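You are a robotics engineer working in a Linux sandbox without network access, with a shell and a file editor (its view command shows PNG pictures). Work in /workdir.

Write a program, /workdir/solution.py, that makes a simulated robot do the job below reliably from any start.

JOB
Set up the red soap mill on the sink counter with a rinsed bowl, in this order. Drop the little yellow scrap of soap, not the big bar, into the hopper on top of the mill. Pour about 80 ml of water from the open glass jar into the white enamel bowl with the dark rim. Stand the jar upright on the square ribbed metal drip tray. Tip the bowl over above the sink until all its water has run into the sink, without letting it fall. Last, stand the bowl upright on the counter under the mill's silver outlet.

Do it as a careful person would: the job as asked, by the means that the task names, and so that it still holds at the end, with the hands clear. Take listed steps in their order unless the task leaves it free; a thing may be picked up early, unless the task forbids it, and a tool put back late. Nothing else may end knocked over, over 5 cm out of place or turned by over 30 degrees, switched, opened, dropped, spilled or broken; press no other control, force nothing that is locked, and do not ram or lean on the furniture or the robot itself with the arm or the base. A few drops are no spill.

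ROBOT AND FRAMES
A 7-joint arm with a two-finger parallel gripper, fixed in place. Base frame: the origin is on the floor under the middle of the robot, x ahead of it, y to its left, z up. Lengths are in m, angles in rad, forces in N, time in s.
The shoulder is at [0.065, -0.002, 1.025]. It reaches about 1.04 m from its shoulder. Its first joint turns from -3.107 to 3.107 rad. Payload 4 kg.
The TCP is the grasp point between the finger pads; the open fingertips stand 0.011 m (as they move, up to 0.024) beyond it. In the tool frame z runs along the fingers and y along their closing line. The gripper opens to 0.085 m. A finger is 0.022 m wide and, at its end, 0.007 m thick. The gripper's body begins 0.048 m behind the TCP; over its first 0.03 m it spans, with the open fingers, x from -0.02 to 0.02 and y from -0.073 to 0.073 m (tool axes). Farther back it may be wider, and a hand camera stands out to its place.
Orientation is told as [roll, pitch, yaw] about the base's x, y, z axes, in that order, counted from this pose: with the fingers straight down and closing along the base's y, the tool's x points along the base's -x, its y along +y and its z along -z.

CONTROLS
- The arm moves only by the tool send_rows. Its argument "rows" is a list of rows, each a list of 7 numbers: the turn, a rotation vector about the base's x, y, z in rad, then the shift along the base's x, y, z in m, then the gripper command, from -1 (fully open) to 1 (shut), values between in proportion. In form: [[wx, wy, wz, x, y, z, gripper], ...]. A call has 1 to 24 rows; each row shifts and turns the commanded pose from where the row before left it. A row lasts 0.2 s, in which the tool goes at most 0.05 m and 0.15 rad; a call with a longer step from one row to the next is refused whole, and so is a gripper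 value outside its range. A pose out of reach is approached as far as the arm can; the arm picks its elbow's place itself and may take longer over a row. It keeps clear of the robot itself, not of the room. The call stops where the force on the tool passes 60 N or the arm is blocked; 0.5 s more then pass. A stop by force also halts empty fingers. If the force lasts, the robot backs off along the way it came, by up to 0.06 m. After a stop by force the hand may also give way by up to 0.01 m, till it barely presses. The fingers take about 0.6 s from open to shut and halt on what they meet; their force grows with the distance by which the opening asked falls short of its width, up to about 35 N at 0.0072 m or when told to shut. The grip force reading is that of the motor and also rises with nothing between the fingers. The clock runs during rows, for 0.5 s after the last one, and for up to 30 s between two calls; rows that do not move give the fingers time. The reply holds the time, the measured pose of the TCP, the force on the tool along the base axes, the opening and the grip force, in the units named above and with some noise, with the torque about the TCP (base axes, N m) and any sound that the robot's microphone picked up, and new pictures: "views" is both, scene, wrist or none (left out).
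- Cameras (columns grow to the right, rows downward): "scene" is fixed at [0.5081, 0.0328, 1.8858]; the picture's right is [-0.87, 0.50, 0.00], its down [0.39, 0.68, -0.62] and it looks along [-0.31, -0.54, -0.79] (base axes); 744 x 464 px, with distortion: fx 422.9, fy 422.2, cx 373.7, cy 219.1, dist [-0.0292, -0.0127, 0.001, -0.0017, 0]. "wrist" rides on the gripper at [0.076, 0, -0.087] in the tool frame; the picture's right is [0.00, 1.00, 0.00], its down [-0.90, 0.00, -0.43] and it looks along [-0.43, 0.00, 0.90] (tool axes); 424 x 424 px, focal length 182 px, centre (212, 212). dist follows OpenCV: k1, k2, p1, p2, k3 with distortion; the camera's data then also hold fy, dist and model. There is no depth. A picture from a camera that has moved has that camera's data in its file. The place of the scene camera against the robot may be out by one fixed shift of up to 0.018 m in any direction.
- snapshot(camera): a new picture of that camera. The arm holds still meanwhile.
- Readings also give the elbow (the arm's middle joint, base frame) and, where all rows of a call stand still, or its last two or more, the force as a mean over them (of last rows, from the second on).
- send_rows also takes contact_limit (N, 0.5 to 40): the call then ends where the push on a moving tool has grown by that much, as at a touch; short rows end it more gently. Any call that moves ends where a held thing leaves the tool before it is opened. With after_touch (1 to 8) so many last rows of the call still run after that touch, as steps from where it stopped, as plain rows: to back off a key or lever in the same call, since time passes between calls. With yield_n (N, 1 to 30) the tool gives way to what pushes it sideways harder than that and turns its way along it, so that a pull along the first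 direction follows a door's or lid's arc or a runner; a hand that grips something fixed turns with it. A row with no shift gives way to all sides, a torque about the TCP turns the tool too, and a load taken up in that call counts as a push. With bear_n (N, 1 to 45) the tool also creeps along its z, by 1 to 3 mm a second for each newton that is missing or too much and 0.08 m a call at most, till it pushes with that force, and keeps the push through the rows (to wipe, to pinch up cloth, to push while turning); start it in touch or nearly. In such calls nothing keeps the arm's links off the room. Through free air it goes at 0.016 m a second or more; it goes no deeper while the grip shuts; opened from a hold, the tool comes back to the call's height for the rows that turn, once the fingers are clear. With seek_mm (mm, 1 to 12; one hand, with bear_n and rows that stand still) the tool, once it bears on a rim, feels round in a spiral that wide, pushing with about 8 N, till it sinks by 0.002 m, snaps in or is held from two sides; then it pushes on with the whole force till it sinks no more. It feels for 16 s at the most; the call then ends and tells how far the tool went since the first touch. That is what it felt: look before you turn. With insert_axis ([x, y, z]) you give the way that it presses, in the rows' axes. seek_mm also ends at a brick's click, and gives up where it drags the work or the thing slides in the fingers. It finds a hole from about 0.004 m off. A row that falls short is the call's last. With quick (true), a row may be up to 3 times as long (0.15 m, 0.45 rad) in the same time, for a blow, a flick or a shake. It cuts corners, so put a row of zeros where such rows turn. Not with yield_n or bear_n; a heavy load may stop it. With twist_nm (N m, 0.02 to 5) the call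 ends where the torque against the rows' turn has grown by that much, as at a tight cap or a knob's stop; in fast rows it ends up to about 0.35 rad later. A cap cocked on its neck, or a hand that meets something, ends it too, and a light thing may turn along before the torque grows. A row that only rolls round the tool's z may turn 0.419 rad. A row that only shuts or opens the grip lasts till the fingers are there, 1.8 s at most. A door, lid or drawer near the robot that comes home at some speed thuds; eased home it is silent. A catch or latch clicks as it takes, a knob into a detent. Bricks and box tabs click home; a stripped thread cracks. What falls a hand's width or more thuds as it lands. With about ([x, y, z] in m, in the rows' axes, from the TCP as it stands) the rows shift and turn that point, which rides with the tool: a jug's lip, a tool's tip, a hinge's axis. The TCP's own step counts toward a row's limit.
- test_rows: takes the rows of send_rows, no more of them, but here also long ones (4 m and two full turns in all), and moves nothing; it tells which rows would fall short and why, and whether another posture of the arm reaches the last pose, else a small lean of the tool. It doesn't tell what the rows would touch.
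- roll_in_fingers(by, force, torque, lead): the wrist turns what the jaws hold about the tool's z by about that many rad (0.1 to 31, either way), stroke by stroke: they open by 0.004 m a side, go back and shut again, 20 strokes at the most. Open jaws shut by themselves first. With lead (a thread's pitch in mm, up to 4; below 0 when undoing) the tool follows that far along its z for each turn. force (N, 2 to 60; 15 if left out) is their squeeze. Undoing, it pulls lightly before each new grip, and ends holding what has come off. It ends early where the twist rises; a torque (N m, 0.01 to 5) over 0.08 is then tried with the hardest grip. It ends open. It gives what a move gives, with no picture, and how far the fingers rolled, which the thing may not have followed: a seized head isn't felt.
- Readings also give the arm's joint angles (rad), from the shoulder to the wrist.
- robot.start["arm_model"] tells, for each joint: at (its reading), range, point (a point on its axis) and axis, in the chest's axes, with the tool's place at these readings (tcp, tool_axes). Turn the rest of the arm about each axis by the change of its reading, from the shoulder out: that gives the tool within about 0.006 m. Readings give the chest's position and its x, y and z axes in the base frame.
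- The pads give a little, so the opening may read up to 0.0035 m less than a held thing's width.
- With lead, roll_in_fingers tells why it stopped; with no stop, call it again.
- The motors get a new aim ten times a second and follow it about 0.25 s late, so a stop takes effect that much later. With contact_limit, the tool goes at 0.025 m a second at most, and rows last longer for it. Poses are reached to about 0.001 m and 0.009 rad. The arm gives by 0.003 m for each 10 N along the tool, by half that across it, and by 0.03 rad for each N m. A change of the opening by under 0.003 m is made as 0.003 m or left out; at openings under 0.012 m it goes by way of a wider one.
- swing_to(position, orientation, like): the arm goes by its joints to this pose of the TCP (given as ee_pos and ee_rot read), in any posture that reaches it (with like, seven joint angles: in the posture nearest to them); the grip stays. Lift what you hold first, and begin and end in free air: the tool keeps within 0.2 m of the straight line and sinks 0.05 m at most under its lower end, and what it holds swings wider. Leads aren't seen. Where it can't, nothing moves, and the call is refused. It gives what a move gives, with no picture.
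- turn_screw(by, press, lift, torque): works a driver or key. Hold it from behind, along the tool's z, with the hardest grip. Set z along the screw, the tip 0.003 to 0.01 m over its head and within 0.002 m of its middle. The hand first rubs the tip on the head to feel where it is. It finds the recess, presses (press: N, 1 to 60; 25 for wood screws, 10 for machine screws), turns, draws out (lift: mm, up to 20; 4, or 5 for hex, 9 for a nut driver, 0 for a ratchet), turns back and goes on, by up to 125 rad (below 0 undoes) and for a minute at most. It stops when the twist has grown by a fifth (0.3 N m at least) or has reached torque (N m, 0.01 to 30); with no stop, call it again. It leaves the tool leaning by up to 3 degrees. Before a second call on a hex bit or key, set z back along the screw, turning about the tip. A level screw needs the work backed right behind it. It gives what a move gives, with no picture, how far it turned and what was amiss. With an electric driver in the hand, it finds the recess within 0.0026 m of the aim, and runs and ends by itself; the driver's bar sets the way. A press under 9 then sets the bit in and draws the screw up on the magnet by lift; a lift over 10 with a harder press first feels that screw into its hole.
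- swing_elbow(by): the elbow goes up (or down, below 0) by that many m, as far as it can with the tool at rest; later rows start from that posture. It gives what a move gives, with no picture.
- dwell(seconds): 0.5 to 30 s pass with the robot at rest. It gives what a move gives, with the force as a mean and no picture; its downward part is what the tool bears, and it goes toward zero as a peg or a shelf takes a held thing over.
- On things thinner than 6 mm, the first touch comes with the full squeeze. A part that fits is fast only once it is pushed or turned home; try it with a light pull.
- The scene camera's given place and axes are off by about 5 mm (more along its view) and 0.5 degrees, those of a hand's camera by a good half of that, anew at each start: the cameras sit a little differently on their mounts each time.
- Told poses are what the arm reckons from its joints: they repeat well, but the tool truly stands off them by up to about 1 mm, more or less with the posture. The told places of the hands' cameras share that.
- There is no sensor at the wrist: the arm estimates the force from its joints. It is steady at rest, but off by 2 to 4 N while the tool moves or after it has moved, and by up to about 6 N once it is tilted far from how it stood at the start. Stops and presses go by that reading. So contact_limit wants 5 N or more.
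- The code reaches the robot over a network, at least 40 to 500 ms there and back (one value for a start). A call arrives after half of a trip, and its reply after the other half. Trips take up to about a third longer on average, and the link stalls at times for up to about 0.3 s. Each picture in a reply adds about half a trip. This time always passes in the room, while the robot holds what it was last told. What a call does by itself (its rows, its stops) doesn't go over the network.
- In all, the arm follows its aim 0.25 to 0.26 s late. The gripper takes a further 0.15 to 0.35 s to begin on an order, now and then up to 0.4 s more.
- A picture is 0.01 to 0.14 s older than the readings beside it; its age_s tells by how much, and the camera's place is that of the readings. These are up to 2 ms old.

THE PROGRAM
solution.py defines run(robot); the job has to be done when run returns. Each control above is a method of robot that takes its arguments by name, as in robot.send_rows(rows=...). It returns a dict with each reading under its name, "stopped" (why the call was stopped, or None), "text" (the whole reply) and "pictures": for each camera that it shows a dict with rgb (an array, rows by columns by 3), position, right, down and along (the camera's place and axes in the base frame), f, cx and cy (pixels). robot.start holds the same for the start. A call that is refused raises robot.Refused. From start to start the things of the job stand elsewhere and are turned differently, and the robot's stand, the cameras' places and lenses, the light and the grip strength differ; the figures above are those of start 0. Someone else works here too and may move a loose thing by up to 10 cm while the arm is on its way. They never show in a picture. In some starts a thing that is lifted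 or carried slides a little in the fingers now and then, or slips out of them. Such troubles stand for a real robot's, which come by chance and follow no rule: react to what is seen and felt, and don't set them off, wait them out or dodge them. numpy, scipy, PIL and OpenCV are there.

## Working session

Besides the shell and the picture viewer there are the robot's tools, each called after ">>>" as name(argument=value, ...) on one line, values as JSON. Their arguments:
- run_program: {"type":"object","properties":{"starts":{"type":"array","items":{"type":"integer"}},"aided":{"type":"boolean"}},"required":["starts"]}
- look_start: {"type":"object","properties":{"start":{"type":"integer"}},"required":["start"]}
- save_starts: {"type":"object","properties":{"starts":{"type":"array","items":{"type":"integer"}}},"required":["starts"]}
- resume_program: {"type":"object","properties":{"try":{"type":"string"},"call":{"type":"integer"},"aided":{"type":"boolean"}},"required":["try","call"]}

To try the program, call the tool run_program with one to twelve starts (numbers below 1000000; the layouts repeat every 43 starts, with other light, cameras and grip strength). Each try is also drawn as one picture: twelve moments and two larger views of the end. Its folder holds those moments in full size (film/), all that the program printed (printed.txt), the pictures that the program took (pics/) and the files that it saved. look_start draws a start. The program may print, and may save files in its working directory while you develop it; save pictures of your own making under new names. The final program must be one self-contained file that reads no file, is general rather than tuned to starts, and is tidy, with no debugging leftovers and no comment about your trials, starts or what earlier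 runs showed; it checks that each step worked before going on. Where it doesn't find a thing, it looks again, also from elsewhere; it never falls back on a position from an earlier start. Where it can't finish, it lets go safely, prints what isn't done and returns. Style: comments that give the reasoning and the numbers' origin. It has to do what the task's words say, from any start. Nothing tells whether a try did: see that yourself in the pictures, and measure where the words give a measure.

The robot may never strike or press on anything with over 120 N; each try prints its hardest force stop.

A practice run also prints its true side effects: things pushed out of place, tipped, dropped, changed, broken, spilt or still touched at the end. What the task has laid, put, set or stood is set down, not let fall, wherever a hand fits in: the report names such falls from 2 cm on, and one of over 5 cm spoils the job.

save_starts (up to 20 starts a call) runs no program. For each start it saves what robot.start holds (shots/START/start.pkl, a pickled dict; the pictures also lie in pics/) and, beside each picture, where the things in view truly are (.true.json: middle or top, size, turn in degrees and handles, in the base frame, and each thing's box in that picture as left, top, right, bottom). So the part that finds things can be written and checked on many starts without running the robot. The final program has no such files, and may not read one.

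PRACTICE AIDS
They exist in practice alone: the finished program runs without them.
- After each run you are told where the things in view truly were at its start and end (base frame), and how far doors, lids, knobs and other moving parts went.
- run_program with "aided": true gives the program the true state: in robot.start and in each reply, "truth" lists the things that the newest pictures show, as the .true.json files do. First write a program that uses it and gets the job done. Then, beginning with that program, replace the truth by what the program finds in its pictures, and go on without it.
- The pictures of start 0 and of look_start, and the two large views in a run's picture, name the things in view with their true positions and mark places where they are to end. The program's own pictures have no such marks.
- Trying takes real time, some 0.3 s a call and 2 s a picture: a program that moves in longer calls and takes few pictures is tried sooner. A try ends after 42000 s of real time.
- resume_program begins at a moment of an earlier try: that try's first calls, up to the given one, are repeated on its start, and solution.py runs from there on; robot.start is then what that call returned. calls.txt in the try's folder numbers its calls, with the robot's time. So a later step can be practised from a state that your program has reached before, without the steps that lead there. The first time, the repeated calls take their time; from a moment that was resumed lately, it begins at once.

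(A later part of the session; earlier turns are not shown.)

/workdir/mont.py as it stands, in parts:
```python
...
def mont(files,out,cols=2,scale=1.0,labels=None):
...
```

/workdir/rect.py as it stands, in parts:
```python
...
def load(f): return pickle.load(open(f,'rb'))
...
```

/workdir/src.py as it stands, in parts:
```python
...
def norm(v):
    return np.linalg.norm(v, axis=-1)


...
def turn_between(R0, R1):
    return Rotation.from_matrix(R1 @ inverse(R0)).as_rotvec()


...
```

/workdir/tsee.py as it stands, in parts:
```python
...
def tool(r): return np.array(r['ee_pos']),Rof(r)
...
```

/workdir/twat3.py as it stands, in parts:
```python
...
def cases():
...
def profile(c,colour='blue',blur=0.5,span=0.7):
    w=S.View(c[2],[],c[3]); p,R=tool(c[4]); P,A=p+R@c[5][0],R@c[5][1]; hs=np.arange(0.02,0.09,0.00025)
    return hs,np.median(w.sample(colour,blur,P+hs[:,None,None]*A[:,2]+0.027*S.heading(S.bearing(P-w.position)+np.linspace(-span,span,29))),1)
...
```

```bash
cd /workdir && cat parts/h_job.py; cat dev_log.py dev_truth.py dev_exp.py build.py
```

```text
# ---------------------------------------------------------------------------------- the job

THINGS = ('bowl', 'jar', 'tray', 'pusher', 'soap')
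POUR_ML, ML_PER_M = 80, 2950
BRINK = POUR_TILTS[4]
MOVED = 0.005       # a thing found this far from where a plan had it calls for a new plan


def pouring_tilt(level):
    return np.radians(min(89.6 + (0.0343 - level) / 0.0038, 92))


class Job:
    """The steps. Each can be begun again after a failure, whatever the hand then holds."""

    def __init__(self, robot):
        self.start, self.motion = robot.start, Motion(robot)
        self.arm = self.motion.arm
        self.eyes = Eyes(robot, self.motion)
        self.places = self.eyes.places
        self.wanted = list(THINGS)      # what stands on the counter and has to be kept track of
        self.held = self.hold_p = self.hold_R = self.least_width = None
        self.first_level = self.level = None

    # ------------------------------------------------------------------------------ looking

    def look(self, cameras=('wrist', 'scene')):
        """Look from where the arm stands. Tells whether anything has moved or gone."""
        before, balls = dict(self.places), np.zeros((0, 4))
        if self.held:
            (p,), (R,) = self.here().load_pose()
            balls = np.c_[p + LOAD_BALLS[self.held][:, :3] @ R.T, LOAD_BALLS[self.held][:, 3]]
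        self.eyes.look(cameras, [name for name in self.wanted if name != self.held], balls)
        return any(name not in self.places or name not in before
                   or norm(self.places[name][:2] - before[name][:2]) > MOVED
                   for name in {*before, *self.places})

    def missing(self):
        return [name for name in self.wanted if name not in self.places and name != self.held]

    def survey(self, least=0):
        """Look over the counter from one place after another till everything is found."""
        earlier = []
        for x, y in [(0.5, 0.2), (0.7, 0.2), (0.62, 0.1), (0.4, 0.25), (0.65, 0.3), (0.8, 0.12),
                     (0.55, 0.15), (0.45, 0.1)]:
            if len(earlier) >= least and not self.missing():
                return
            earlier.append(self.look_down_at(to_world(self.places['room'], [x, y, COUNTER_Z + 0.03]), earlier))
            self.look()
        if self.missing() == ['pusher']:    # only something to keep clear of
            self.wanted.remove('pusher')
        if self.missing():
            raise Failed("I can't find the " + ' or the '.join(self.missing()))

    def check_hold(self):
        """See that the load is still in the fingers, and how it lies there now. Tells whether it
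        has slid."""
        if self.motion.width < self.least_width:
            name, self.held = self.held, None
            raise Failed(f'the {name} is not in the fingers')
        hold = self.eyes.in_hand(self.eyes.view('wrist'), self.held, self.hold_p, self.hold_R)
        if hold is None:    # the opening tells that it is there, though the camera can't make it out
            return False
        seen_at = LOOKS[self.held][0]
        slid = (norm(hold[0] - self.hold_p + seen_at * (hold[1] - self.hold_R)[:, 2]) > 0.004
                or norm(turn_between(self.hold_R, hold[1])) > 0.07)
        self.hold_p, self.hold_R = hold
        return slid

    def look_down_at(self, target, earlier):
        """Take the wrist camera to where it sees target, and return that place."""
        places = dict(self.places)
        if 'jar' in self.missing():
            places['unseen'] = places['room']
        ways = lookouts(self.arm, places, target, earlier)
        return self.swing(ways, Space(self.arm, places, self.motion.width), 0.25).camera[0]

    def rise(self, height, angle=0.0):
        """Up, and round about the vertical, for a better view, if that way is clear."""
        space = Space(self.arm, self.places, self.motion.width, load=self.held)
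        way = self.here().straight(space, self.motion.p[None] + height * UP, yawed([angle]) @ self.motion.R)
        self.motion.go(way.p, way.R)

    # ------------------------------------------------------------------------------ handling

    def here(self):
        """The present state as a way to plan on from."""
        return Ways.one(q=self.motion.q, p=self.motion.p, R=self.motion.R, hold_p=self.hold_p,
                        hold_R=self.hold_R).begin_route()

    def swing(self, ways, space, haste=0.1):
        """Go to the start of the best of these ways that can be got to, and return that way."""
        ways.cost = ways.cost + haste * np.abs(ways.first_q - self.motion.q).max(1)
        ways = ways.best(6, each=np.round(ways.first_q / 0.3))
        for i in range(len(ways)):
            if self.motion.swing(space, ways.first_q[i], (self.hold_p, self.hold_R)):
                return ways[[i]]
        raise Failed('there is no clear way for the arm')

    def take(self, name, plan):
        """Have this thing in hand, by a grip that suits plan; make room first if there is none."""
        if self.held == name:
            return
        self.survey()
        try:
            ways = plan(self.arm, self.places)
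        except Failed:
            other, spot, moving = clearing(self.arm, self.places, plan,
                                           [n for n in ('jar', 'bowl') if n in self.places])
            self.pick(other, moving, moving(self.arm, self.places))
            self.set_down(lambda here: spot_stands(here, self.arm, self.places, other, spot))
            self.survey()
            ways = plan(self.arm, self.places)
        self.pick(name, plan, ways)

    def approach(self, p, R):
        """In to a grip by short steps, with a look after each. Tells whether the fingers got there
        with all things still in place; if not, they have been drawn back."""
        start = self.motion.p
        for goal in np.linspace(start, p, int(norm(p - start) / 0.03) + 2)[1:]:
            stopped = self.motion.glide(goal, R, contact_limit=12)
            if self.look(['wrist']) or (stopped and norm(self.motion.p - p) > 0.004):
                self.motion.go(start, R, speed=0.08)
                self.look()
                return False
        return True

    def pick(self, name, plan, ways):
        for _ in range(4):
            planned = self.places[name]
            self.motion.open_to(ways.opening[0])
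            way = self.swing(ways, Space(self.arm, self.places, ways.opening[0]))
            if not self.look():
                # The close look is the better one: move the route along with the thing.
                ps = to_world(self.places[name], to_local(planned, way.pick_p[0]))
                Rs = yawed(self.places[name][2] - planned[2]) @ way.pick_R[0]
                self.motion.follow(ps[:1], Rs[:1])
                if self.approach(ps[1], Rs[1]):
                    break
            self.survey()
            ways = plan(self.arm, self.places)
        else:
            raise Failed(f"the fingers don't get round the {name}")
        self.motion.open_to(way.size[0] - 0.01)     # 7 mm short gives the full squeeze
        self.held, self.hold_p, self.hold_R = name, way.hold_p[0], way.hold_R[0]
        self.least_width = max(way.size[0] - 0.007, 0.0018)     # the pads give by up to 3.5 mm
        del self.places[name]
        self.motion.follow(ps[2:], Rs[2:], speed=0.08)
        self.check_hold()

    def carry(self, plan):
        """Carry the load along the best of plan's ways, and again if things have moved meanwhile."""
        for _ in range(4):
            way, ps, Rs = plan(self.here())
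            self.motion.follow(ps, Rs)
            slid = self.check_hold()
            if not self.look() and not slid:
                way.hold_p, way.hold_R = self.hold_p[None], self.hold_R[None]
                return way
            self.look_for_missing()
        raise Failed("things don't stay in place")

    def look_for_missing(self):
        """With a load in hand: from higher up, where the arm hides less."""
        for _ in range(2):
            if self.missing():
                self.rise(0.09)
                self.look()
        if self.missing():
            raise Failed('I have lost sight of the ' + self.missing()[0])

    def set_down(self, plan):
        """Stand the load where plan says, let go, draw back, and see that it stands there."""
        def to_above(here):
            way = plan(here).best(1)
            return way, way.route_p[0, :-2], way.route_R[0, :-2]

        way, name = self.carry(to_above), self.held
        (p,), (R,) = way.tool_for(way.spot, yawed(way.facing))
        if self.motion.glide(p + 0.006 * UP, R, speed=0.03, contact_limit=8) is None:
            self.motion.glide(p - 0.001 * UP, R, speed=0.008, contact_limit=6)
        if self.motion.p[2] > p[2] + 0.008:
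            self.motion.go(p + LIFT * UP, R)
            raise Failed(f'the {name} met something on the way down')
        self.motion.open_to(RELEASE_WIDTH[name])
        self.held = None
        self.eyes.note(name, vec(*way.spot[0, :2], way.facing[0] * (name == 'soap')), 0.005)
        self.motion.go(stand_off(self.motion.p, R), R, speed=0.08)
        self.look()
        self.survey()

    def put_aside(self):
        spot = next(free_spots(self.arm, self.places, self.held, 1, self.motion.p), None)
        if spot is None:
            raise Failed(f'there is no free spot for the {self.held}')
        self.set_down(lambda here: spot_stands(here, self.arm, self.places, self.held, spot))

    def back_off(self):
        """Open, and draw back along the fingers if anything may be near them."""
        motion = self.motion
        shut = motion.width < OPEN - 0.005
        motion.open_to(OPEN if motion.width > 0.04 else 0.045)
        if shut and motion.p[2] < HOPPER_Z or Space(self.arm, self.places).judge(motion.q[None])[2] > 0.5:
            motion.glide(stand_off(motion.p, motion.R), motion.R, contact_limit=12)

    def recover(self):
        """After a failure: put down what is held, get clear, and look again."""
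        if 'room' not in self.places:
            return
        if self.held and self.motion.width < self.least_width:
            self.held = None
        if self.held:
            self.check_hold()
            self.put_aside()
        else:
            self.back_off()
            self.look()
            self.survey()

    def let_go(self):
        """On giving up: leave the load on a free spot, or else lower it till it rests."""
        try:
            if self.held:
                self.put_aside()
        except Failed:
            if self.held:
                self.motion.glide(vec(*self.motion.p[:2], COUNTER_Z), self.motion.R, contact_limit=6)
                self.held = None
                self.back_off()

    # ------------------------------------------------------------------------------ the steps

    def find_things(self):
        if not self.eyes.first_looks:
            self.eyes.calibrate_wrist(self.start['pictures']['wrist'])
            self.eyes.find_room(self.start['pictures'])
        # With nothing known of the room the hand only goes up a little and turns on the spot.
        for height, angle in ((0.15, 0), (0, 0.7), (0, -1.4), (0, 0.7)):
            if 'room' not in self.places:
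                self.rise(height * (self.motion.p[2] < 1.25), angle)
                self.eyes.find_room({camera: self.eyes.snapshot(camera) for camera in ('wrist', 'scene')})
        if 'room' not in self.places:
            raise Failed("I can't find the mill")
        self.survey(least=2)

    def drop_soap(self):
        self.take('soap', soap_grips)
        for _ in range(4):
            ways = soap_drops(self.here(), self.arm, self.places, self.motion.width)
            away = np.abs(ways.first_q - self.motion.q).max(1)
            ways.cost = ways.cost + np.minimum(3 * away, 1)
            if away[np.argmin(ways.cost)] < 0.1:
                break
            self.swing(ways, Space(self.arm, self.places, self.motion.width, load='soap'))
            self.check_hold()
            self.look()
        else:
            raise Failed("the scrap doesn't stay put in the fingers")
        way = ways.best(1)
        self.motion.follow(way.route_p[0], way.route_R[0], contact_limit=10)
        self.motion.open_to(self.motion.width + 0.02)
        self.held = None
        self.motion.go(way.route_p[0, 0], way.route_R[0, 0])
        if not self.eyes.soap_in_hopper():
            self.look_down_at(vec(*self.places['mill'][:2], HOPPER_Z), [])
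            if not self.eyes.soap_in_hopper():
                raise Failed("the scrap isn't in the hopper")
        self.wanted.remove('soap')

    def pour(self):
        def to_bowl(here):
            ways = pours(here, self.arm, self.places, 72).best(10)
            ways.index = np.arange(len(ways))
            way = ways[tray_stands(ways, self.arm, self.places, 100).best(1).index]
            return way, way.route_p[0], way.route_R[0]

        self.take('jar', jar_ways)
        way = None
        for _ in range(6):
            way = way or self.carry(to_bowl)
            if self.first_level is None:
                self.first_level = self.level = self.measure_level(way, 0.045, 0.092)
            goal = self.first_level - POUR_ML / ML_PER_M
            if (self.level - goal) * ML_PER_M < 8:
                print(f'Poured about {(self.first_level - self.level) * ML_PER_M:.0f} ml.')
                return
            if not self.pour_down_to(way, goal):
                way = None
        raise Failed("the water doesn't run as it should")

    def measure_level(self, way, low, high):
        self.motion.wait(1)     # for the water to settle
        for _ in range(2):
            level = self.eyes.water_level(self.eyes.view('wrist'), way.hold_p[0], way.hold_R[0], low, high)
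            if level is not None:
                return level
            self.rise(0.04)     # before another background
        raise Failed("I can't see the water in the jar")

    def pour_down_to(self, way, goal):
        """One brisk pour; a slow trickle would run down the outside of the glass. Tells whether
        the bowl and the jar were where they should be."""
        def poses(tilts):
            return map(np.concatenate, zip(*(pour_pose(way, self.places['bowl'], t) for t in tilts)))

        ps, Rs = poses(POUR_TILTS[POUR_TILTS <= BRINK])
        self.motion.follow(ps[:1], Rs[:1])
        try:
            self.motion.go(ps, Rs)
            if self.check_hold() | self.look():     # a last look just before the water runs
                return False
            # Over, a pause, and back, all in one call, so that the network has no say in the amount.
            self.level = goal
            stopped = self.motion.through(*poses(
                BRINK + (pouring_tilt(goal) - BRINK) * np.r_[eased(8), np.ones(8), 1 - eased(8)]))
        finally:
            self.motion.go(ps[::-1], Rs[::-1])
        slid = self.check_hold()
        if slid:
            way.hold_p, way.hold_R = self.hold_p[None], self.hold_R[None]
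        self.level = self.measure_level(way, goal - 0.012, self.first_level + 0.003)
        return not slid and not stopped

    def stand_jar(self):
        self.take('jar', lambda arm, places: tray_stands(
            varied(jar_grips(arm, places, MOVING_GRIPS), 30), arm, places, 200))
        self.set_down(lambda here: tray_stands(here, self.arm, self.places, 150))
        if np.abs(to_local(self.places['tray'], foot(self.places['jar']))[:2]).max() > 0.042:
            raise Failed("the jar isn't wholly on the tray")

    def tip_bowl(self):
        def to_sink(here):
            ways = tips(here, self.arm, self.places, 100).best(15)
            ways.index = np.arange(len(ways))
            way = ways[outlet_stands(ways, self.arm, self.places, 120).best(1).index]
            return way, way.route_p[0], way.route_R[0]

        self.take('bowl', bowl_ways)
        way = self.carry(to_sink)
        ps, Rs = map(np.concatenate, zip(*(tip_pose(way, self.places['room'], t) for t in TIP_TILTS)))
        self.motion.follow(ps[:1], Rs[:1])
        try:
            self.motion.go(ps, Rs, spin=0.4)
            self.motion.wait(3)
        finally:
            self.motion.go(ps[::-1], Rs[::-1])
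        self.check_hold()

    def stand_bowl(self):
        self.take('bowl', lambda arm, places: outlet_stands(
            varied(bowl_grips(arm, places), 50), arm, places, 200))
        self.set_down(lambda here: outlet_stands(here, self.arm, self.places, 24))
        if norm(foot(self.places['bowl']) - outlet_spot(self.places)) > 0.015:
            raise Failed("the bowl isn't under the outlet")


def run(robot):
    job = Job(robot)
    steps = [('finding the things', job.find_things),
             ('the soap scrap into the hopper', job.drop_soap),
             ('80 ml into the bowl', job.pour),
             ('the jar onto the tray', job.stand_jar),
             ('the bowl emptied over the sink', job.tip_bowl),
             ('the bowl under the outlet', job.stand_bowl)]
    for number, (title, step) in enumerate(steps):
        for attempt in range(5):
            try:
                if attempt:
                    job.recover()
                step()
                break
            except Failed as why:
                print(f'{title}: {why}')
        else:
            job.let_go()
            print('Not done:', '; '.join(title for title, _ in steps[number:]))
            return
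    print('All steps are done.')
# ---- development only: logging of calls and pictures
import pickle as _pk, time as _time, sys as _sys, traceback as _tb
np.set_printoptions(precision=4, suppress=True, linewidth=170)
class _Tap:
    def __init__(s, robot):
        s.r=robot; s.start=robot.start; s.Refused=robot.Refused; s.last=robot.start; s.n=0; s.k=0; s.job=None; s.log=[]
        _pk.dump(dict(robot.start), open('start.pkl','wb'))
    def __getattr__(s, name):
        f=getattr(s.r,name)
        def call(**kw):
            s.n+=1; who='>'.join(x.name for x in _tb.extract_stack()[:-1] if x.filename.endswith('solution.py') and x.name not in('run','_run'))
            try: r=f(**kw)
            except s.r.Refused as e: print('  REFUSED',s.n,name,who,e); raise
            if 'ee_pos' in r:
                s.last=r; s.log.append((s.n,name,who,kw,{k:v for k,v in r.items() if k!='pictures'}))
                if r.get('stopped'): print('  STOP',s.n,who,r['stopped'],r['force'])
                if 'sound' in r.get('text','').lower() or 'heard' in r.get('text','').lower(): print('  TEXT',s.n,who,[l for l in r['text'].split('\n') if 'sound' in l.lower() or 'heard' in l.lower()])
            for cam,p in r.get('pictures',{}).items():
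                j=s.job; d=dict(p); d.update(cam=cam,who=who,call=s.n,truth=r.get('truth'),reading={k:s.last.get(k) for k in('ee_pos','ee_rot','width','joint angles','t')},
                    places=dict(j.places),mounts=dict(j.eyes.mounts),errors=dict(j.eyes.errors),wanted=list(j.wanted),held=j.held,hold=(j.hold_p,j.hold_R))
                _pk.dump(d,open('v%03d.pkl'%s.k,'wb')); s.k+=1
            return r
        return call
_run=run; _init=Job.__init__
def _job_init(self,robot):
    robot.job=self; self.places={}; self.held=self.hold_p=self.hold_R=None; _init(self,robot)
Job.__init__=_job_init
def run(robot):
    tap=_Tap(robot); t=_time.process_time()
    try: _run(tap)
    finally:
        _pk.dump(tap.log,open('log.pkl','wb')); print('calls',tap.n,'pictures',tap.k,'t',tap.last['t'],'cpu %.0f'%(_time.process_time()-t))
# ---- development only: compare what the eyes hold with the truth (aided runs)
_NAMES={'soap':'soap end','jar':'glass jar','bowl':'enamel bowl','tray':'drip tray'}
_ml=Job.measure_level
def _measure(self,*a):
    l=_ml(self,*a); print('  level %.1f call %d'%(l*1000,self.motion.robot.n)); return l
Job.measure_level=_measure
_pt=pouring_tilt
def pouring_tilt(level):
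    t=_pt(level); print('  goal %.1f tilt %.1f'%(level*1000,np.degrees(t))); return t
_look=Job.look
def _look2(self,*a):
    b=dict(self.places); r=_look(self,*a)
    if r and len(b)>2:
        print('  change at call',self.motion.robot.n,[(n,'gone' if n not in self.places else 'new' if n not in b else round(1000*norm(self.places[n][:2]-b[n][:2]))) for n in sorted({*b,*self.places}) if n not in b or n not in self.places or norm(self.places[n][:2]-b[n][:2])>MOVED])
    return r
Job.look=_look2
_ch=Job.check_hold
def _ch2(self):
    b=self.hold_p,self.hold_R; r=_ch(self)
    if b[0] is self.hold_p: print('  unseen in hand',self.held,'call',self.motion.robot.n)
    elif r: print('  slid',self.held,'call',self.motion.robot.n,((self.hold_p-b[0])*1000).round(1),np.degrees(turn_between(b[1],self.hold_R)).round(1))
    return r
Job.check_hold=_ch2
def _run(robot):
    job=Job(robot); P=job.places; job.find_things(); job.take('jar',jar_ways)
    job.look=lambda *a:False
    P['real bowl']=P['bowl']
    for spot in free_spots(job.arm,P,'jar',6,job.motion.p):
        if to_local(P['room'],foot(spot))[0]<0.38: continue
        P['bowl']=spot
        def to_bowl(here):
            way=pours(here,job.arm,P,72).best(1); return way,way.route_p[0],way.route_R[0]
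        try: way=job.carry(to_bowl); break
        except Failed: continue
    else: print('no spot'); return
    job.first_level=job.measure_level(way,0.045,0.092); job.pour_down_to(way,job.first_level-80/ML_PER_M)
    print('my ml %.1f'%((job.first_level-job.level)*ML_PER_M),'spot',to_local(P['room'],foot(spot)))
import glob,sys
src=''.join(open(f).read() for f in sorted(glob.glob('/workdir/parts/*.py'))).rstrip()+'\n'
open('/workdir/src.py','w').write(src)
tail=''.join(open('/workdir/'+f).read() for f in sys.argv[1:])
open('/workdir/solution.py','w').write(src+('\n\n'+tail if tail else ''))
```

```bash
cd /workdir && cat twat3.py twat4.py ed.py; ls runs | tail -30; cat runs/014_start2/printed.txt
```

```text
from tsee import *
import sys
def cases():
    O=pickle.load(open('wat.pkl','rb')); C=[]
    for o in O:
        pitch=np.degrees(np.arctan2(o[0]['hold0'][0][2],-o[0]['hold0'][0][0]))
        if pitch<24:
            for k,x in enumerate(o): C.append((x['d'][5:]+'/%d'%x['i'],k,x['pic'],x['mount'],x['reading'],o[0]['hold']))
    for d in sorted(glob.glob('runs/01[2-9]*')+glob.glob('runs/0[2-9]*')):
        V=[pickle.load(open(f,'rb')) for f in sorted(glob.glob(d+'/v*.pkl'))]; k=0
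        for i,v in enumerate(V):
            if 'measure_level' in v['who']:
                if 'mounts' in v: m=v['mounts']['wrist']
                else:
                    st=pickle.load(open(d+'/start.pkl','rb')); m=S.mount_from([(S.View(p,[]),S.SHAPES['pads'],*tool(r)) for p,r in [(st['pictures']['wrist'],st)]+[(x,x['reading']) for x in V[:2]]],(0.0025,0.003),(6,3,1.5))
                C.append((d[5:]+'/%d'%i,k,{k:v[k] for k in('rgb','position','right','down','along','f','cx','cy')},m,v['reading'],v['hold'])); k+=1
    pickle.dump(C,open('watc.pkl','wb')); return C
def profile(c,colour='blue',blur=0.5,span=0.7):
    w=S.View(c[2],[],c[3]); p,R=tool(c[4]); P,A=p+R@c[5][0],R@c[5][1]; hs=np.arange(0.02,0.09,0.00025)
    return hs,np.median(w.sample(colour,blur,P+hs[:,None,None]*A[:,2]+0.027*S.heading(S.bearing(P-w.position)+np.linspace(-span,span,29))),1)
if __name__=='__main__':
    C=cases(); ims=[];L=[]
    for c in C:
        if c[1]>0 and not c[0].startswith(('011_start11','013')): continue
        im=np.full((240,380,3),255,np.uint8)
        for h in range(20,91,10): cv2.line(im,(int((h-20)*5.4),0),(int((h-20)*5.4),240),(220,220,220))
        for col,k,cc in(('blue',700,(255,0,0)),('dark',150,(0,0,0)),('green',700,(0,160,0))):
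            hs,b=profile(c,col); b=b-b[80]; cv2.polylines(im,[np.int32(np.c_[(hs-0.02)*5400,80-k*b])],False,cc)
        im[:18]=0; ims.append(im); L.append(c[0])
    mont(ims,'v/a.png',5,1,L)
from tsee import *
C=pickle.load(open('watc.pkl','rb'))
class Rb: pass
r=Rb(); r.start=pickle.load(open('runs/012_start7/start.pkl','rb')); m=S.Motion(r); e=S.Eyes(r,m); last=None; o=''
for c in C:
    if c[1]==0: print(o); o=c[0]+' '; h0=None
    m.note(c[4]); e.mounts['wrist']=c[3]; w=e.view('wrist',c[2]); h0=h0 or c[5]
    h=e.in_hand(w,'jar',*h0) or h0
    f=lambda hold:(e.water_level(w,*hold,0.024,0.09) or 0)*1000
    o+=' %.1f/%.1f'%(f(h0),f(h))
print(o)
def edit(f,*pairs):
    s=open(f).read()
    for a,b in pairs:
        assert s.count(a)==1,(f,a,s.count(a)); s=s.replace(a,b)
    open(f,'w').write(s)
def between(f,a,b,new):
    s=open(f).read(); assert s.count(a)==1,(f,a,s.count(a)); i=s.index(a); j=s.index(b,i+1) if b else len(s); open(f,'w').write(s[:i]+new+s[j:])
007_start1
007_start16
007_start29
007_start5
008_start0
009_start0
010_start1
010_start12
010_start3
010_start38
011_start10
011_start11
011_start13
011_start14
011_start2
011_start23
011_start4
011_start6
011_start7
011_start8
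012_start17
012_start7
012_start8
013_start7
014_start10
014_start13
014_start14
014_start18
014_start2
014_start4
  change at call 7 [('soap', 'new')]
  unseen in hand jar call 30
  level 76.0 call 32
  goal 48.9 tilt 85.8
  unseen in hand jar call 37
calls 42 pictures 15 t 87.1 cpu 24
Traceback (most recent call last):
  File "solution.py", line 1889, in run
    try: _run(tap)
         ~~~~^^^^^
  File "solution.py", line 1904, in _run
    job.first_level=job.measure_level(way,0.045,0.092); job.pour_down_to(way,job.first_level-80/ML_PER_M)
                                                        ~~~~~~~~~~~~~~~~^^^^^^^^^^^^^^^^^^^^^^^^^^^^^^^^^
  File "solution.py", line 1777, in pour_down_to
    self.level = self.measure_level(way, goal - 0.012, self.first_level + 0.003)
                 ~~~~~~~~~~~~~~~~~~^^^^^^^^^^^^^^^^^^^^^^^^^^^^^^^^^^^^^^^^^^^^^
  File "solution.py", line 1841, in _measure
    l=_ml(self,*a); print('  level %.1f call %d'%(l*1000,self.motion.robot.n)); return l
  File "solution.py", line 1754, in measure_level
    raise Failed("I can't see the water in the jar")
<run_path>.Failed: I can't see the water in the jar
```

```bash
cd /workdir && export OMP_NUM_THREADS=1 OPENBLAS_NUM_THREADS=1 && cat tsee.py mont.py && python3 build.py dev_truth.py dev_log.py && cat > tw5.py <<'E'
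from twat3 import *
C=cases(); C=[c for c in C if c[0].startswith('014')]
ims=[];L=[]
for c in C:
    im=np.full((240,380,3),255,np.uint8)
    for h in range(20,91,10): cv2.line(im,(int((h-20)*5.4),0),(int((h-20)*5.4),240),(220,220,220))
    for col,k,cc in(('blue',700,(255,0,0)),('dark',150,(0,0,0)),('green',700,(0,160,0))):
        hs,b=profile(c,col); b=b-b[80]; cv2.polylines(im,[np.int32(np.c_[(hs-0.02)*5400,120-k*b])],False,cc)
    im[:18]=0; ims.append(im); L.append(c[0])
mont(ims,'v/a.png',4,1,L)
E
python3 tw5.py
```

```text
"""offline data for the perception"""
import glob,pickle,re,os,time,numpy as np,cv2
import src as S
from lib import Rof
from mont import mont
np.set_printoptions(precision=4,suppress=True,linewidth=170)
NAMES={'soap':'soap end','jar':'glass jar','bowl':'enamel bowl','tray':'drip tray'}
def tool(r): return np.array(r['ee_pos']),Rof(r)
def true_places(truth,base):
    P={k:v for k,v in base.items() if k in('room','mill','pusher','tray')}; t={x['name']:x for x in truth or []}
    for k,n in NAMES.items():
        if n in t:
            p=t[n].get('centre',t[n].get('top')); P[k]=S.vec(p[0],p[1],np.radians(t[n]['yaw'])*(k in('soap','tray')))
    return P,t
def oldcal(st):
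    from cal import fit,SEG
    return fit(st['pictures']['wrist']['rgb'].mean(2),SEG[[0,1]])[0]
class Run:
    def __init__(s,d):
        from tplan import places_of
        s.d=d; s.st=pickle.load(open(d+'/start.pkl','rb')); s.arm=S.Arm(s.st); s.n=int(re.findall(r'start(\d+)',d)[0]); s.base=places_of(s.n%43)
        s.V=[pickle.load(open(f,'rb')) for f in sorted(glob.glob(d+'/v*.pkl'))]; s.mount=S.mount_from([(S.View(v,[]),S.SHAPES['pads'],*tool(r)) for v,r in [(s.st['pictures']['wrist'],s.st)]+[(v,v['reading']) for v in s.V[:4] if v['cam']=='wrist']],(0.0025,0.003),(6,3,1.5)); s.smount=None
    def scene_mount(s):
        if s.smount is None:
            P,t=true_places(s.V[0]['truth']+s.V[1]['truth']+s.V[2]['truth'],s.base); s.smount=np.zeros(6); w=s.view(3)
            s.smount=S.mount_from([(w,S.SHAPES[n],*S.standing(np.r_[P[n],0])) for n in P],(0.012,0.008),(8,4,2,1.5))
        return s.smount
    def view(s,i,load=True):
        v=s.V[i]; r=v['reading']
        B=s.arm.balls(np.array(r['joint angles']),r['width'])
        if load and v['held']:
            p,R=tool(r); L=S.LOAD_BALLS[v['held']]; B=np.vstack([B,np.c_[p+(v['hold'][0]+L[:,:3]@v['hold'][1].T)@R.T,L[:,3]]])
        return S.View(v,B,s.mount if v['cam']=='wrist' else s.scene_mount())
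def dirs(pat): return [d for p in pat.split(',') for d in sorted(glob.glob('runs/'+p+('' if 'start' in p else '*'))) if os.path.exists(d+'/start.pkl')]
def runs(pat): return [Run(d) for d in dirs(pat)]
def draw(view,rgb,match,p,R,k=2):
    im=cv2.resize(np.ascontiguousarray(rgb[...,::-1]),None,fx=k,fy=k,interpolation=cv2.INTER_CUBIC); e=match.edges(p[None],R[None])[0]; i=0
    for part,pr in match.parts:
        for j in range(pr.shape[2]):
            for sd in range(pr.shape[1]):
                uv=(view.project(p+(pr[0,sd,j]+pr[1,sd,j])/2@R.T)+0.5)*k
                if np.abs(uv).max()<3000: cv2.circle(im,tuple(np.int32(uv)),1,(0,255,0) if e[i]>0.4 else (255,0,255),-1)
            i+=1
    return im
import sys,cv2,numpy as np
def mont(files,out,cols=2,scale=1.0,labels=None):
    ims=[]
    for i,f in enumerate(files):
        im=cv2.imread(f) if isinstance(f,str) else f.copy()
        if scale!=1: im=cv2.resize(im,None,fx=scale,fy=scale,interpolation=cv2.INTER_AREA if scale<1 else cv2.INTER_CUBIC)
        l=labels[i] if labels else (f if isinstance(f,str) else '')
        cv2.putText(im,str(l)[-40:],(3,14),cv2.FONT_HERSHEY_SIMPLEX,0.45,(0,255,255),1)
        ims.append(im)
    h=max(i.shape[0] for i in ims); w=max(i.shape[1] for i in ims)
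    rows=(len(ims)+cols-1)//cols
    M=np.zeros((rows*h,cols*w,3),np.uint8)
    for k,im in enumerate(ims):
        M[k//cols*h:k//cols*h+im.shape[0],k%cols*w:k%cols*w+im.shape[1]]=im
    cv2.imwrite(out,M)
if __name__=='__main__':
    mont(sys.argv[4:],sys.argv[1],int(sys.argv[2]),float(sys.argv[3]))
```

View /workdir/v/a.png

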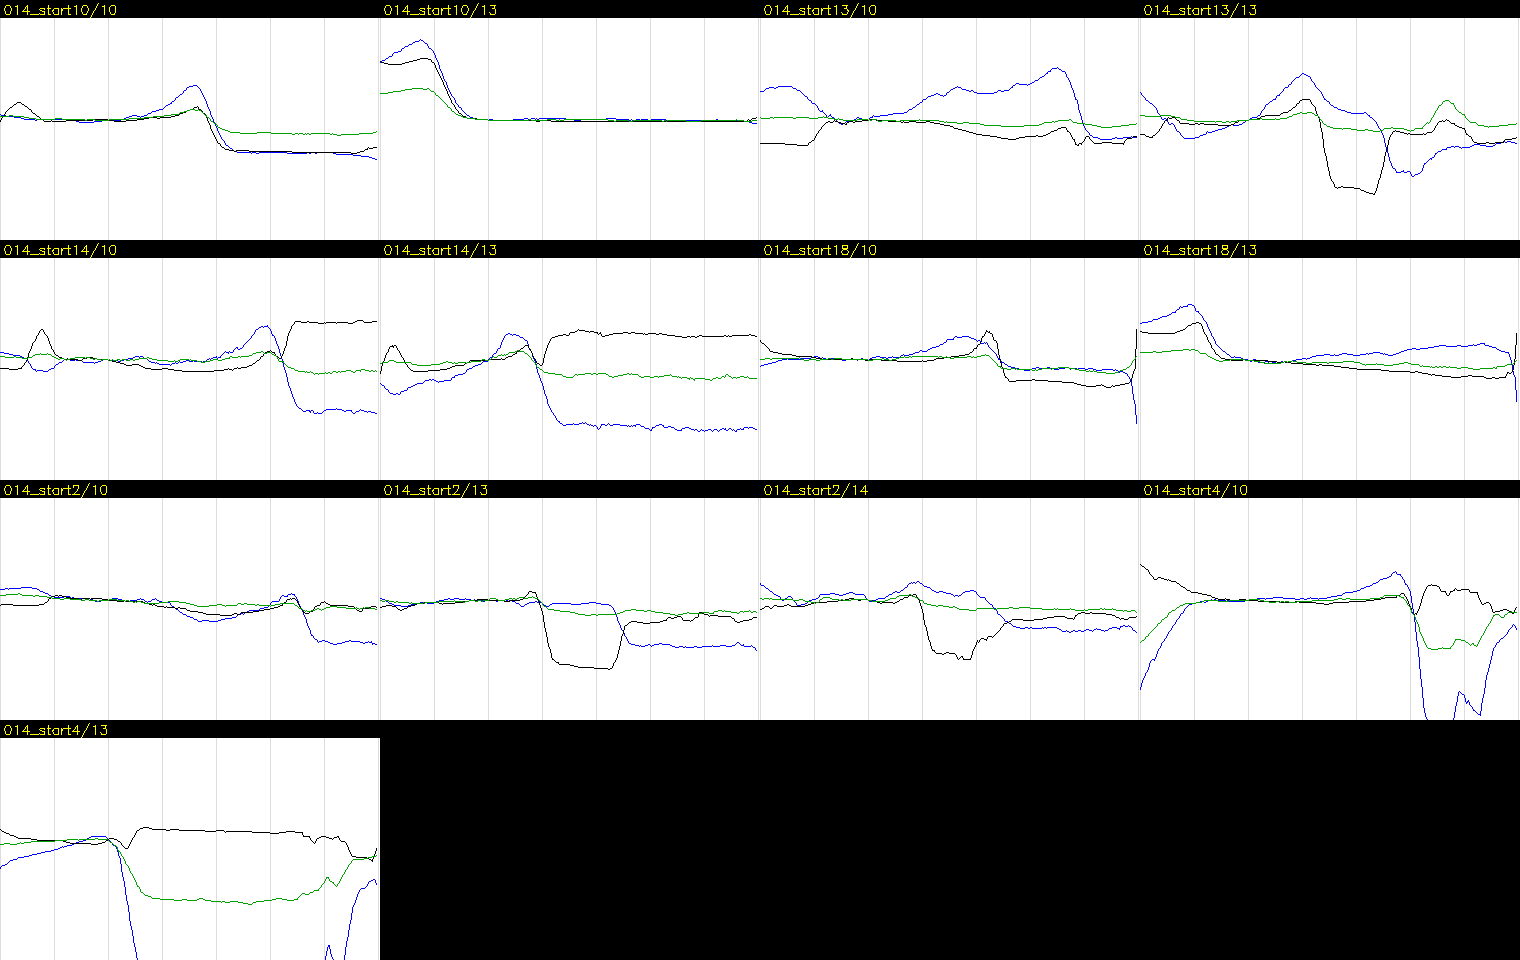

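```bash
cd /workdir && export OMP_NUM_THREADS=1 OPENBLAS_NUM_THREADS=1 && cat > tw6.py <<'E'
from tsee import *
from scipy.spatial.transform import Rotation as Ro
ML={13:73,2:74,10:80,4:77,14:69,18:91}
for n in ML:
    d='runs/014_start%d'%n; V=[pickle.load(open(f,'rb')) for f in sorted(glob.glob(d+'/v*.pkl'))]; L=pickle.load(open(d+'/log.pkl','rb'))
    print('start',n,ML[n])
    for i,v in enumerate(V):
        if v['held']: 
            p,R=tool(v['reading']); a=v['hold'][1][:,2]
            print('  ',i,v['who'][-30:],'hold_p',(v['hold'][0]*1000).round(1),'axis y deg %.2f'%np.degrees(a[1]),'pitch %.1f'%np.degrees(np.arctan2(a[2],a[0])),'tilt %.2f'%np.degrees(np.arccos((R@a)[2])),'tool y up %.2f'%np.degrees(np.arcsin(R[2,1])))
    for k,(c,name,who,kw,r) in enumerate(L):
        if 'pour_down_to>through' in who:
            p,R=tool(L[k-1][4]); rows=np.array(kw['rows'])
            Rk=R
            for row in rows[:12]: Rk=Ro.from_rotvec(row[:3]).as_matrix()@Rk
            a=V[-2]['hold'][1][:,2]; a0=a*[1,0,1]; a0/=np.linalg.norm(a0)
            print('   peak tilt (hold) %.2f  (flat pads) %.2f'%(np.degrees(np.arccos((Rk@a)[2])),np.degrees(np.arccos((Rk@a0)[2]))),'dt',r['t']-L[k-1][4]['t'],'grip',r['grasp_force'],r['width'],'end err',np.degrees(S.turn_between(R,tool(r)[1])).round(2),'q',np.round(r['joint angles'],2))
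E
python3 tw6.py
```

```text
start 13 73
   8 >_ch2>check_hold>view>snapshot hold_p [-101.9   -0.    25.4] axis y deg 0.00 pitch -14.0 tilt 0.41 tool y up -0.26
   9 >_ch2>check_hold>view>snapshot hold_p [-101.9    0.1   24.4] axis y deg 0.00 pitch -13.4 tilt 0.17 tool y up 0.16
   10 re>measure_level>view>snapshot hold_p [-102.7   -0.1   24.6] axis y deg -0.00 pitch -13.3 tilt 0.28 tool y up 0.16
   11 >_ch2>check_hold>view>snapshot hold_p [-102.7   -0.1   24.6] axis y deg -0.00 pitch -13.3 tilt 65.78 tool y up 65.78
   12 >_ch2>check_hold>view>snapshot hold_p [-102.7   -0.1   24.3] axis y deg -0.00 pitch -13.1 tilt 0.55 tool y up 0.15
   13 re>measure_level>view>snapshot hold_p [-102.9   -0.3   24.1] axis y deg -0.01 pitch -13.0 tilt 0.61 tool y up 0.19
   peak tilt (hold) 85.37  (flat pads) 85.37 dt 5.800000000000011 grip 43.5 0.0624 end err [ 0.55  0.25 -0.44] q [-1.01  1.3   1.47  2.01  0.15 -0.85 -0.22]
start 2 74
   8 >_ch2>check_hold>view>snapshot hold_p [-85.6  -0.   27.8] axis y deg 0.00 pitch -18.0 tilt 0.39 tool y up 0.24
   9 >_ch2>check_hold>view>snapshot hold_p [-87.9   0.7  26.5] axis y deg 0.02 pitch -17.1 tilt 0.14 tool y up -0.12
   10 re>measure_level>view>snapshot hold_p [-87.9   0.7  26.5] axis y deg 0.02 pitch -17.1 tilt 0.09 tool y up -0.07
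   11 >_ch2>check_hold>view>snapshot hold_p [-87.9   0.7  26.5] axis y deg 0.02 pitch -17.1 tilt 65.72 tool y up -65.70
   12 >_ch2>check_hold>view>snapshot hold_p [-87.3   0.6  26.4] axis y deg 0.02 pitch -17.4 tilt 0.25 tool y up -0.19
   13 re>measure_level>view>snapshot hold_p [-87.3   0.6  26.4] axis y deg 0.02 pitch -17.4 tilt 0.25 tool y up -0.19
   14 re>measure_level>view>snapshot hold_p [-87.3   0.6  26.4] axis y deg 0.02 pitch -17.4 tilt 0.52 tool y up 0.15
   peak tilt (hold) 85.76  (flat pads) 85.75 dt 5.8999999999999915 grip 33.6 0.0616 end err [0.45 0.64 0.5 ] q [-0.43  0.67 -0.05  2.08  2.25 -1.68 -1.49]
start 10 80
   8 >_ch2>check_hold>view>snapshot hold_p [-81.6  -0.   33. ] axis y deg 0.00 pitch -22.0 tilt 0.22 tool y up 0.19
   9 >_ch2>check_hold>view>snapshot hold_p [-82.4  -0.6  34.9] axis y deg -0.01 pitch -21.8 tilt 0.14 tool y up -0.04
   10 re>measure_level>view>snapshot hold_p [-82.3  -0.2  35.3] axis y deg -0.00 pitch -22.1 tilt 0.41 tool y up 0.00
   11 >_ch2>check_hold>view>snapshot hold_p [-82.3  -0.2  35.3] axis y deg -0.00 pitch -22.1 tilt 66.00 tool y up -65.99
   12 >_ch2>check_hold>view>snapshot hold_p [-81.6   0.1  33.5] axis y deg 0.01 pitch -21.9 tilt 0.24 tool y up 0.00
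   13 re>measure_level>view>snapshot hold_p [-82.4  -0.   34.4] axis y deg 0.00 pitch -22.1 tilt 0.05 tool y up -0.04
   peak tilt (hold) 90.44  (flat pads) 90.44 dt 6.299999999999997 grip 30.6 0.062 end err [ 0.97  0.14 -0.32] q [ 0.9   0.79  0.26  1.7  -1.8  -1.31 -0.49]
start 4 77
   8 >_ch2>check_hold>view>snapshot hold_p [-95.1  -0.   30.9] axis y deg 0.00 pitch -18.0 tilt 0.02 tool y up -0.00
   9 >_ch2>check_hold>view>snapshot hold_p [-94.5  -0.2  31.9] axis y deg 0.00 pitch -17.9 tilt 0.32 tool y up -0.04
   10 re>measure_level>view>snapshot hold_p [-93.9  -0.2  32.7] axis y deg 0.01 pitch -18.8 tilt 0.57 tool y up -0.04
   11 >_ch2>check_hold>view>snapshot hold_p [-93.9  -0.2  32.7] axis y deg 0.01 pitch -18.8 tilt 65.76 tool y up -65.76
   12 >_ch2>check_hold>view>snapshot hold_p [-94.2   0.1  33. ] axis y deg 0.00 pitch -18.9 tilt 0.23 tool y up -0.13
   13 re>measure_level>view>snapshot hold_p [-94.2   0.2  32.9] axis y deg 0.01 pitch -18.8 tilt 0.19 tool y up -0.17
   peak tilt (hold) 87.41  (flat pads) 87.40 dt 6.200000000000003 grip 33.0 0.0634 end err [0.37 0.41 0.37] q [-0.45  0.93  0.05  1.36  1.7  -1.58 -2.02]
start 14 69
   8 >_ch2>check_hold>view>snapshot hold_p [-85.6  -0.   27.8] axis y deg 0.00 pitch -18.0 tilt 0.20 tool y up 0.04
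   9 >_ch2>check_hold>view>snapshot hold_p [-86.9  -0.2  27.2] axis y deg -0.01 pitch -17.7 tilt 0.23 tool y up 0.16
   10 re>measure_level>view>snapshot hold_p [-86.3  -0.   28.4] axis y deg -0.00 pitch -17.8 tilt 0.16 tool y up 0.16
   11 >_ch2>check_hold>view>snapshot hold_p [-86.3  -0.   28.4] axis y deg -0.00 pitch -17.8 tilt 66.35 tool y up -66.35
   12 >_ch2>check_hold>view>snapshot hold_p [-86.6  -0.1  28. ] axis y deg -0.00 pitch -17.5 tilt 0.25 tool y up 0.21
   13 re>measure_level>view>snapshot hold_p [-86.7  -0.2  27.2] axis y deg -0.01 pitch -17.5 tilt 0.23 tool y up 0.21
   peak tilt (hold) 87.01  (flat pads) 87.01 dt 6.299999999999997 grip 22.3 0.0637 end err [-0.51 -0.05  0.18] q [ 0.08  0.76  0.    1.82 -1.14 -1.18 -0.67]
start 18 91
   8 >_ch2>check_hold>view>snapshot hold_p [-95.1  -0.   30.9] axis y deg 0.00 pitch -18.0 tilt 0.13 tool y up 0.12
   9 >_ch2>check_hold>view>snapshot hold_p [-95.6   0.   29.1] axis y deg -0.00 pitch -17.4 tilt 0.19 tool y up -0.17
   10 re>measure_level>view>snapshot hold_p [-93.8   1.1  35.2] axis y deg 0.06 pitch -19.5 tilt 2.20 tool y up -0.15
   11 >_ch2>check_hold>view>snapshot hold_p [-93.8   1.1  35.2] axis y deg 0.06 pitch -19.5 tilt 65.73 tool y up -65.67
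   12 >_ch2>check_hold>view>snapshot hold_p [-94.9  -0.4  30.7] axis y deg 0.06 pitch -18.1 tilt 1.44 tool y up 0.19
   13 re>measure_level>view>snapshot hold_p [-94.   -0.   32.2] axis y deg 0.08 pitch -18.7 tilt 0.90 tool y up 0.17
   peak tilt (hold) 89.12  (flat pads) 89.06 dt 6.1000000000000085 grip 31.5 0.0633 end err [-0.01  0.63 -0.  ] q [-0.88  0.94 -0.98  2.01 -0.95  0.9   1.23]
```

```bash
cd /workdir && export OMP_NUM_THREADS=1 OPENBLAS_NUM_THREADS=1 && cat > tw7.py <<'E'
from tsee import *
C=pickle.load(open('watc.pkl','rb')); C=[c for c in C if c[0].startswith('014')]
ims=[np.ascontiguousarray(c[2]['rgb'][20:330,92:332,::-1]) for c in C if c[0][9:] in('2/10','2/13','13/10','13/13','18/10','18/13','14/10','14/13')]
mont(ims,'v/a.png',4,1.6,[c[0] for c in C if c[0][9:] in('2/10','2/13','13/10','13/13','18/10','18/13','14/10','14/13')])
E
python3 tw7.py
```

```text
(no output)
```

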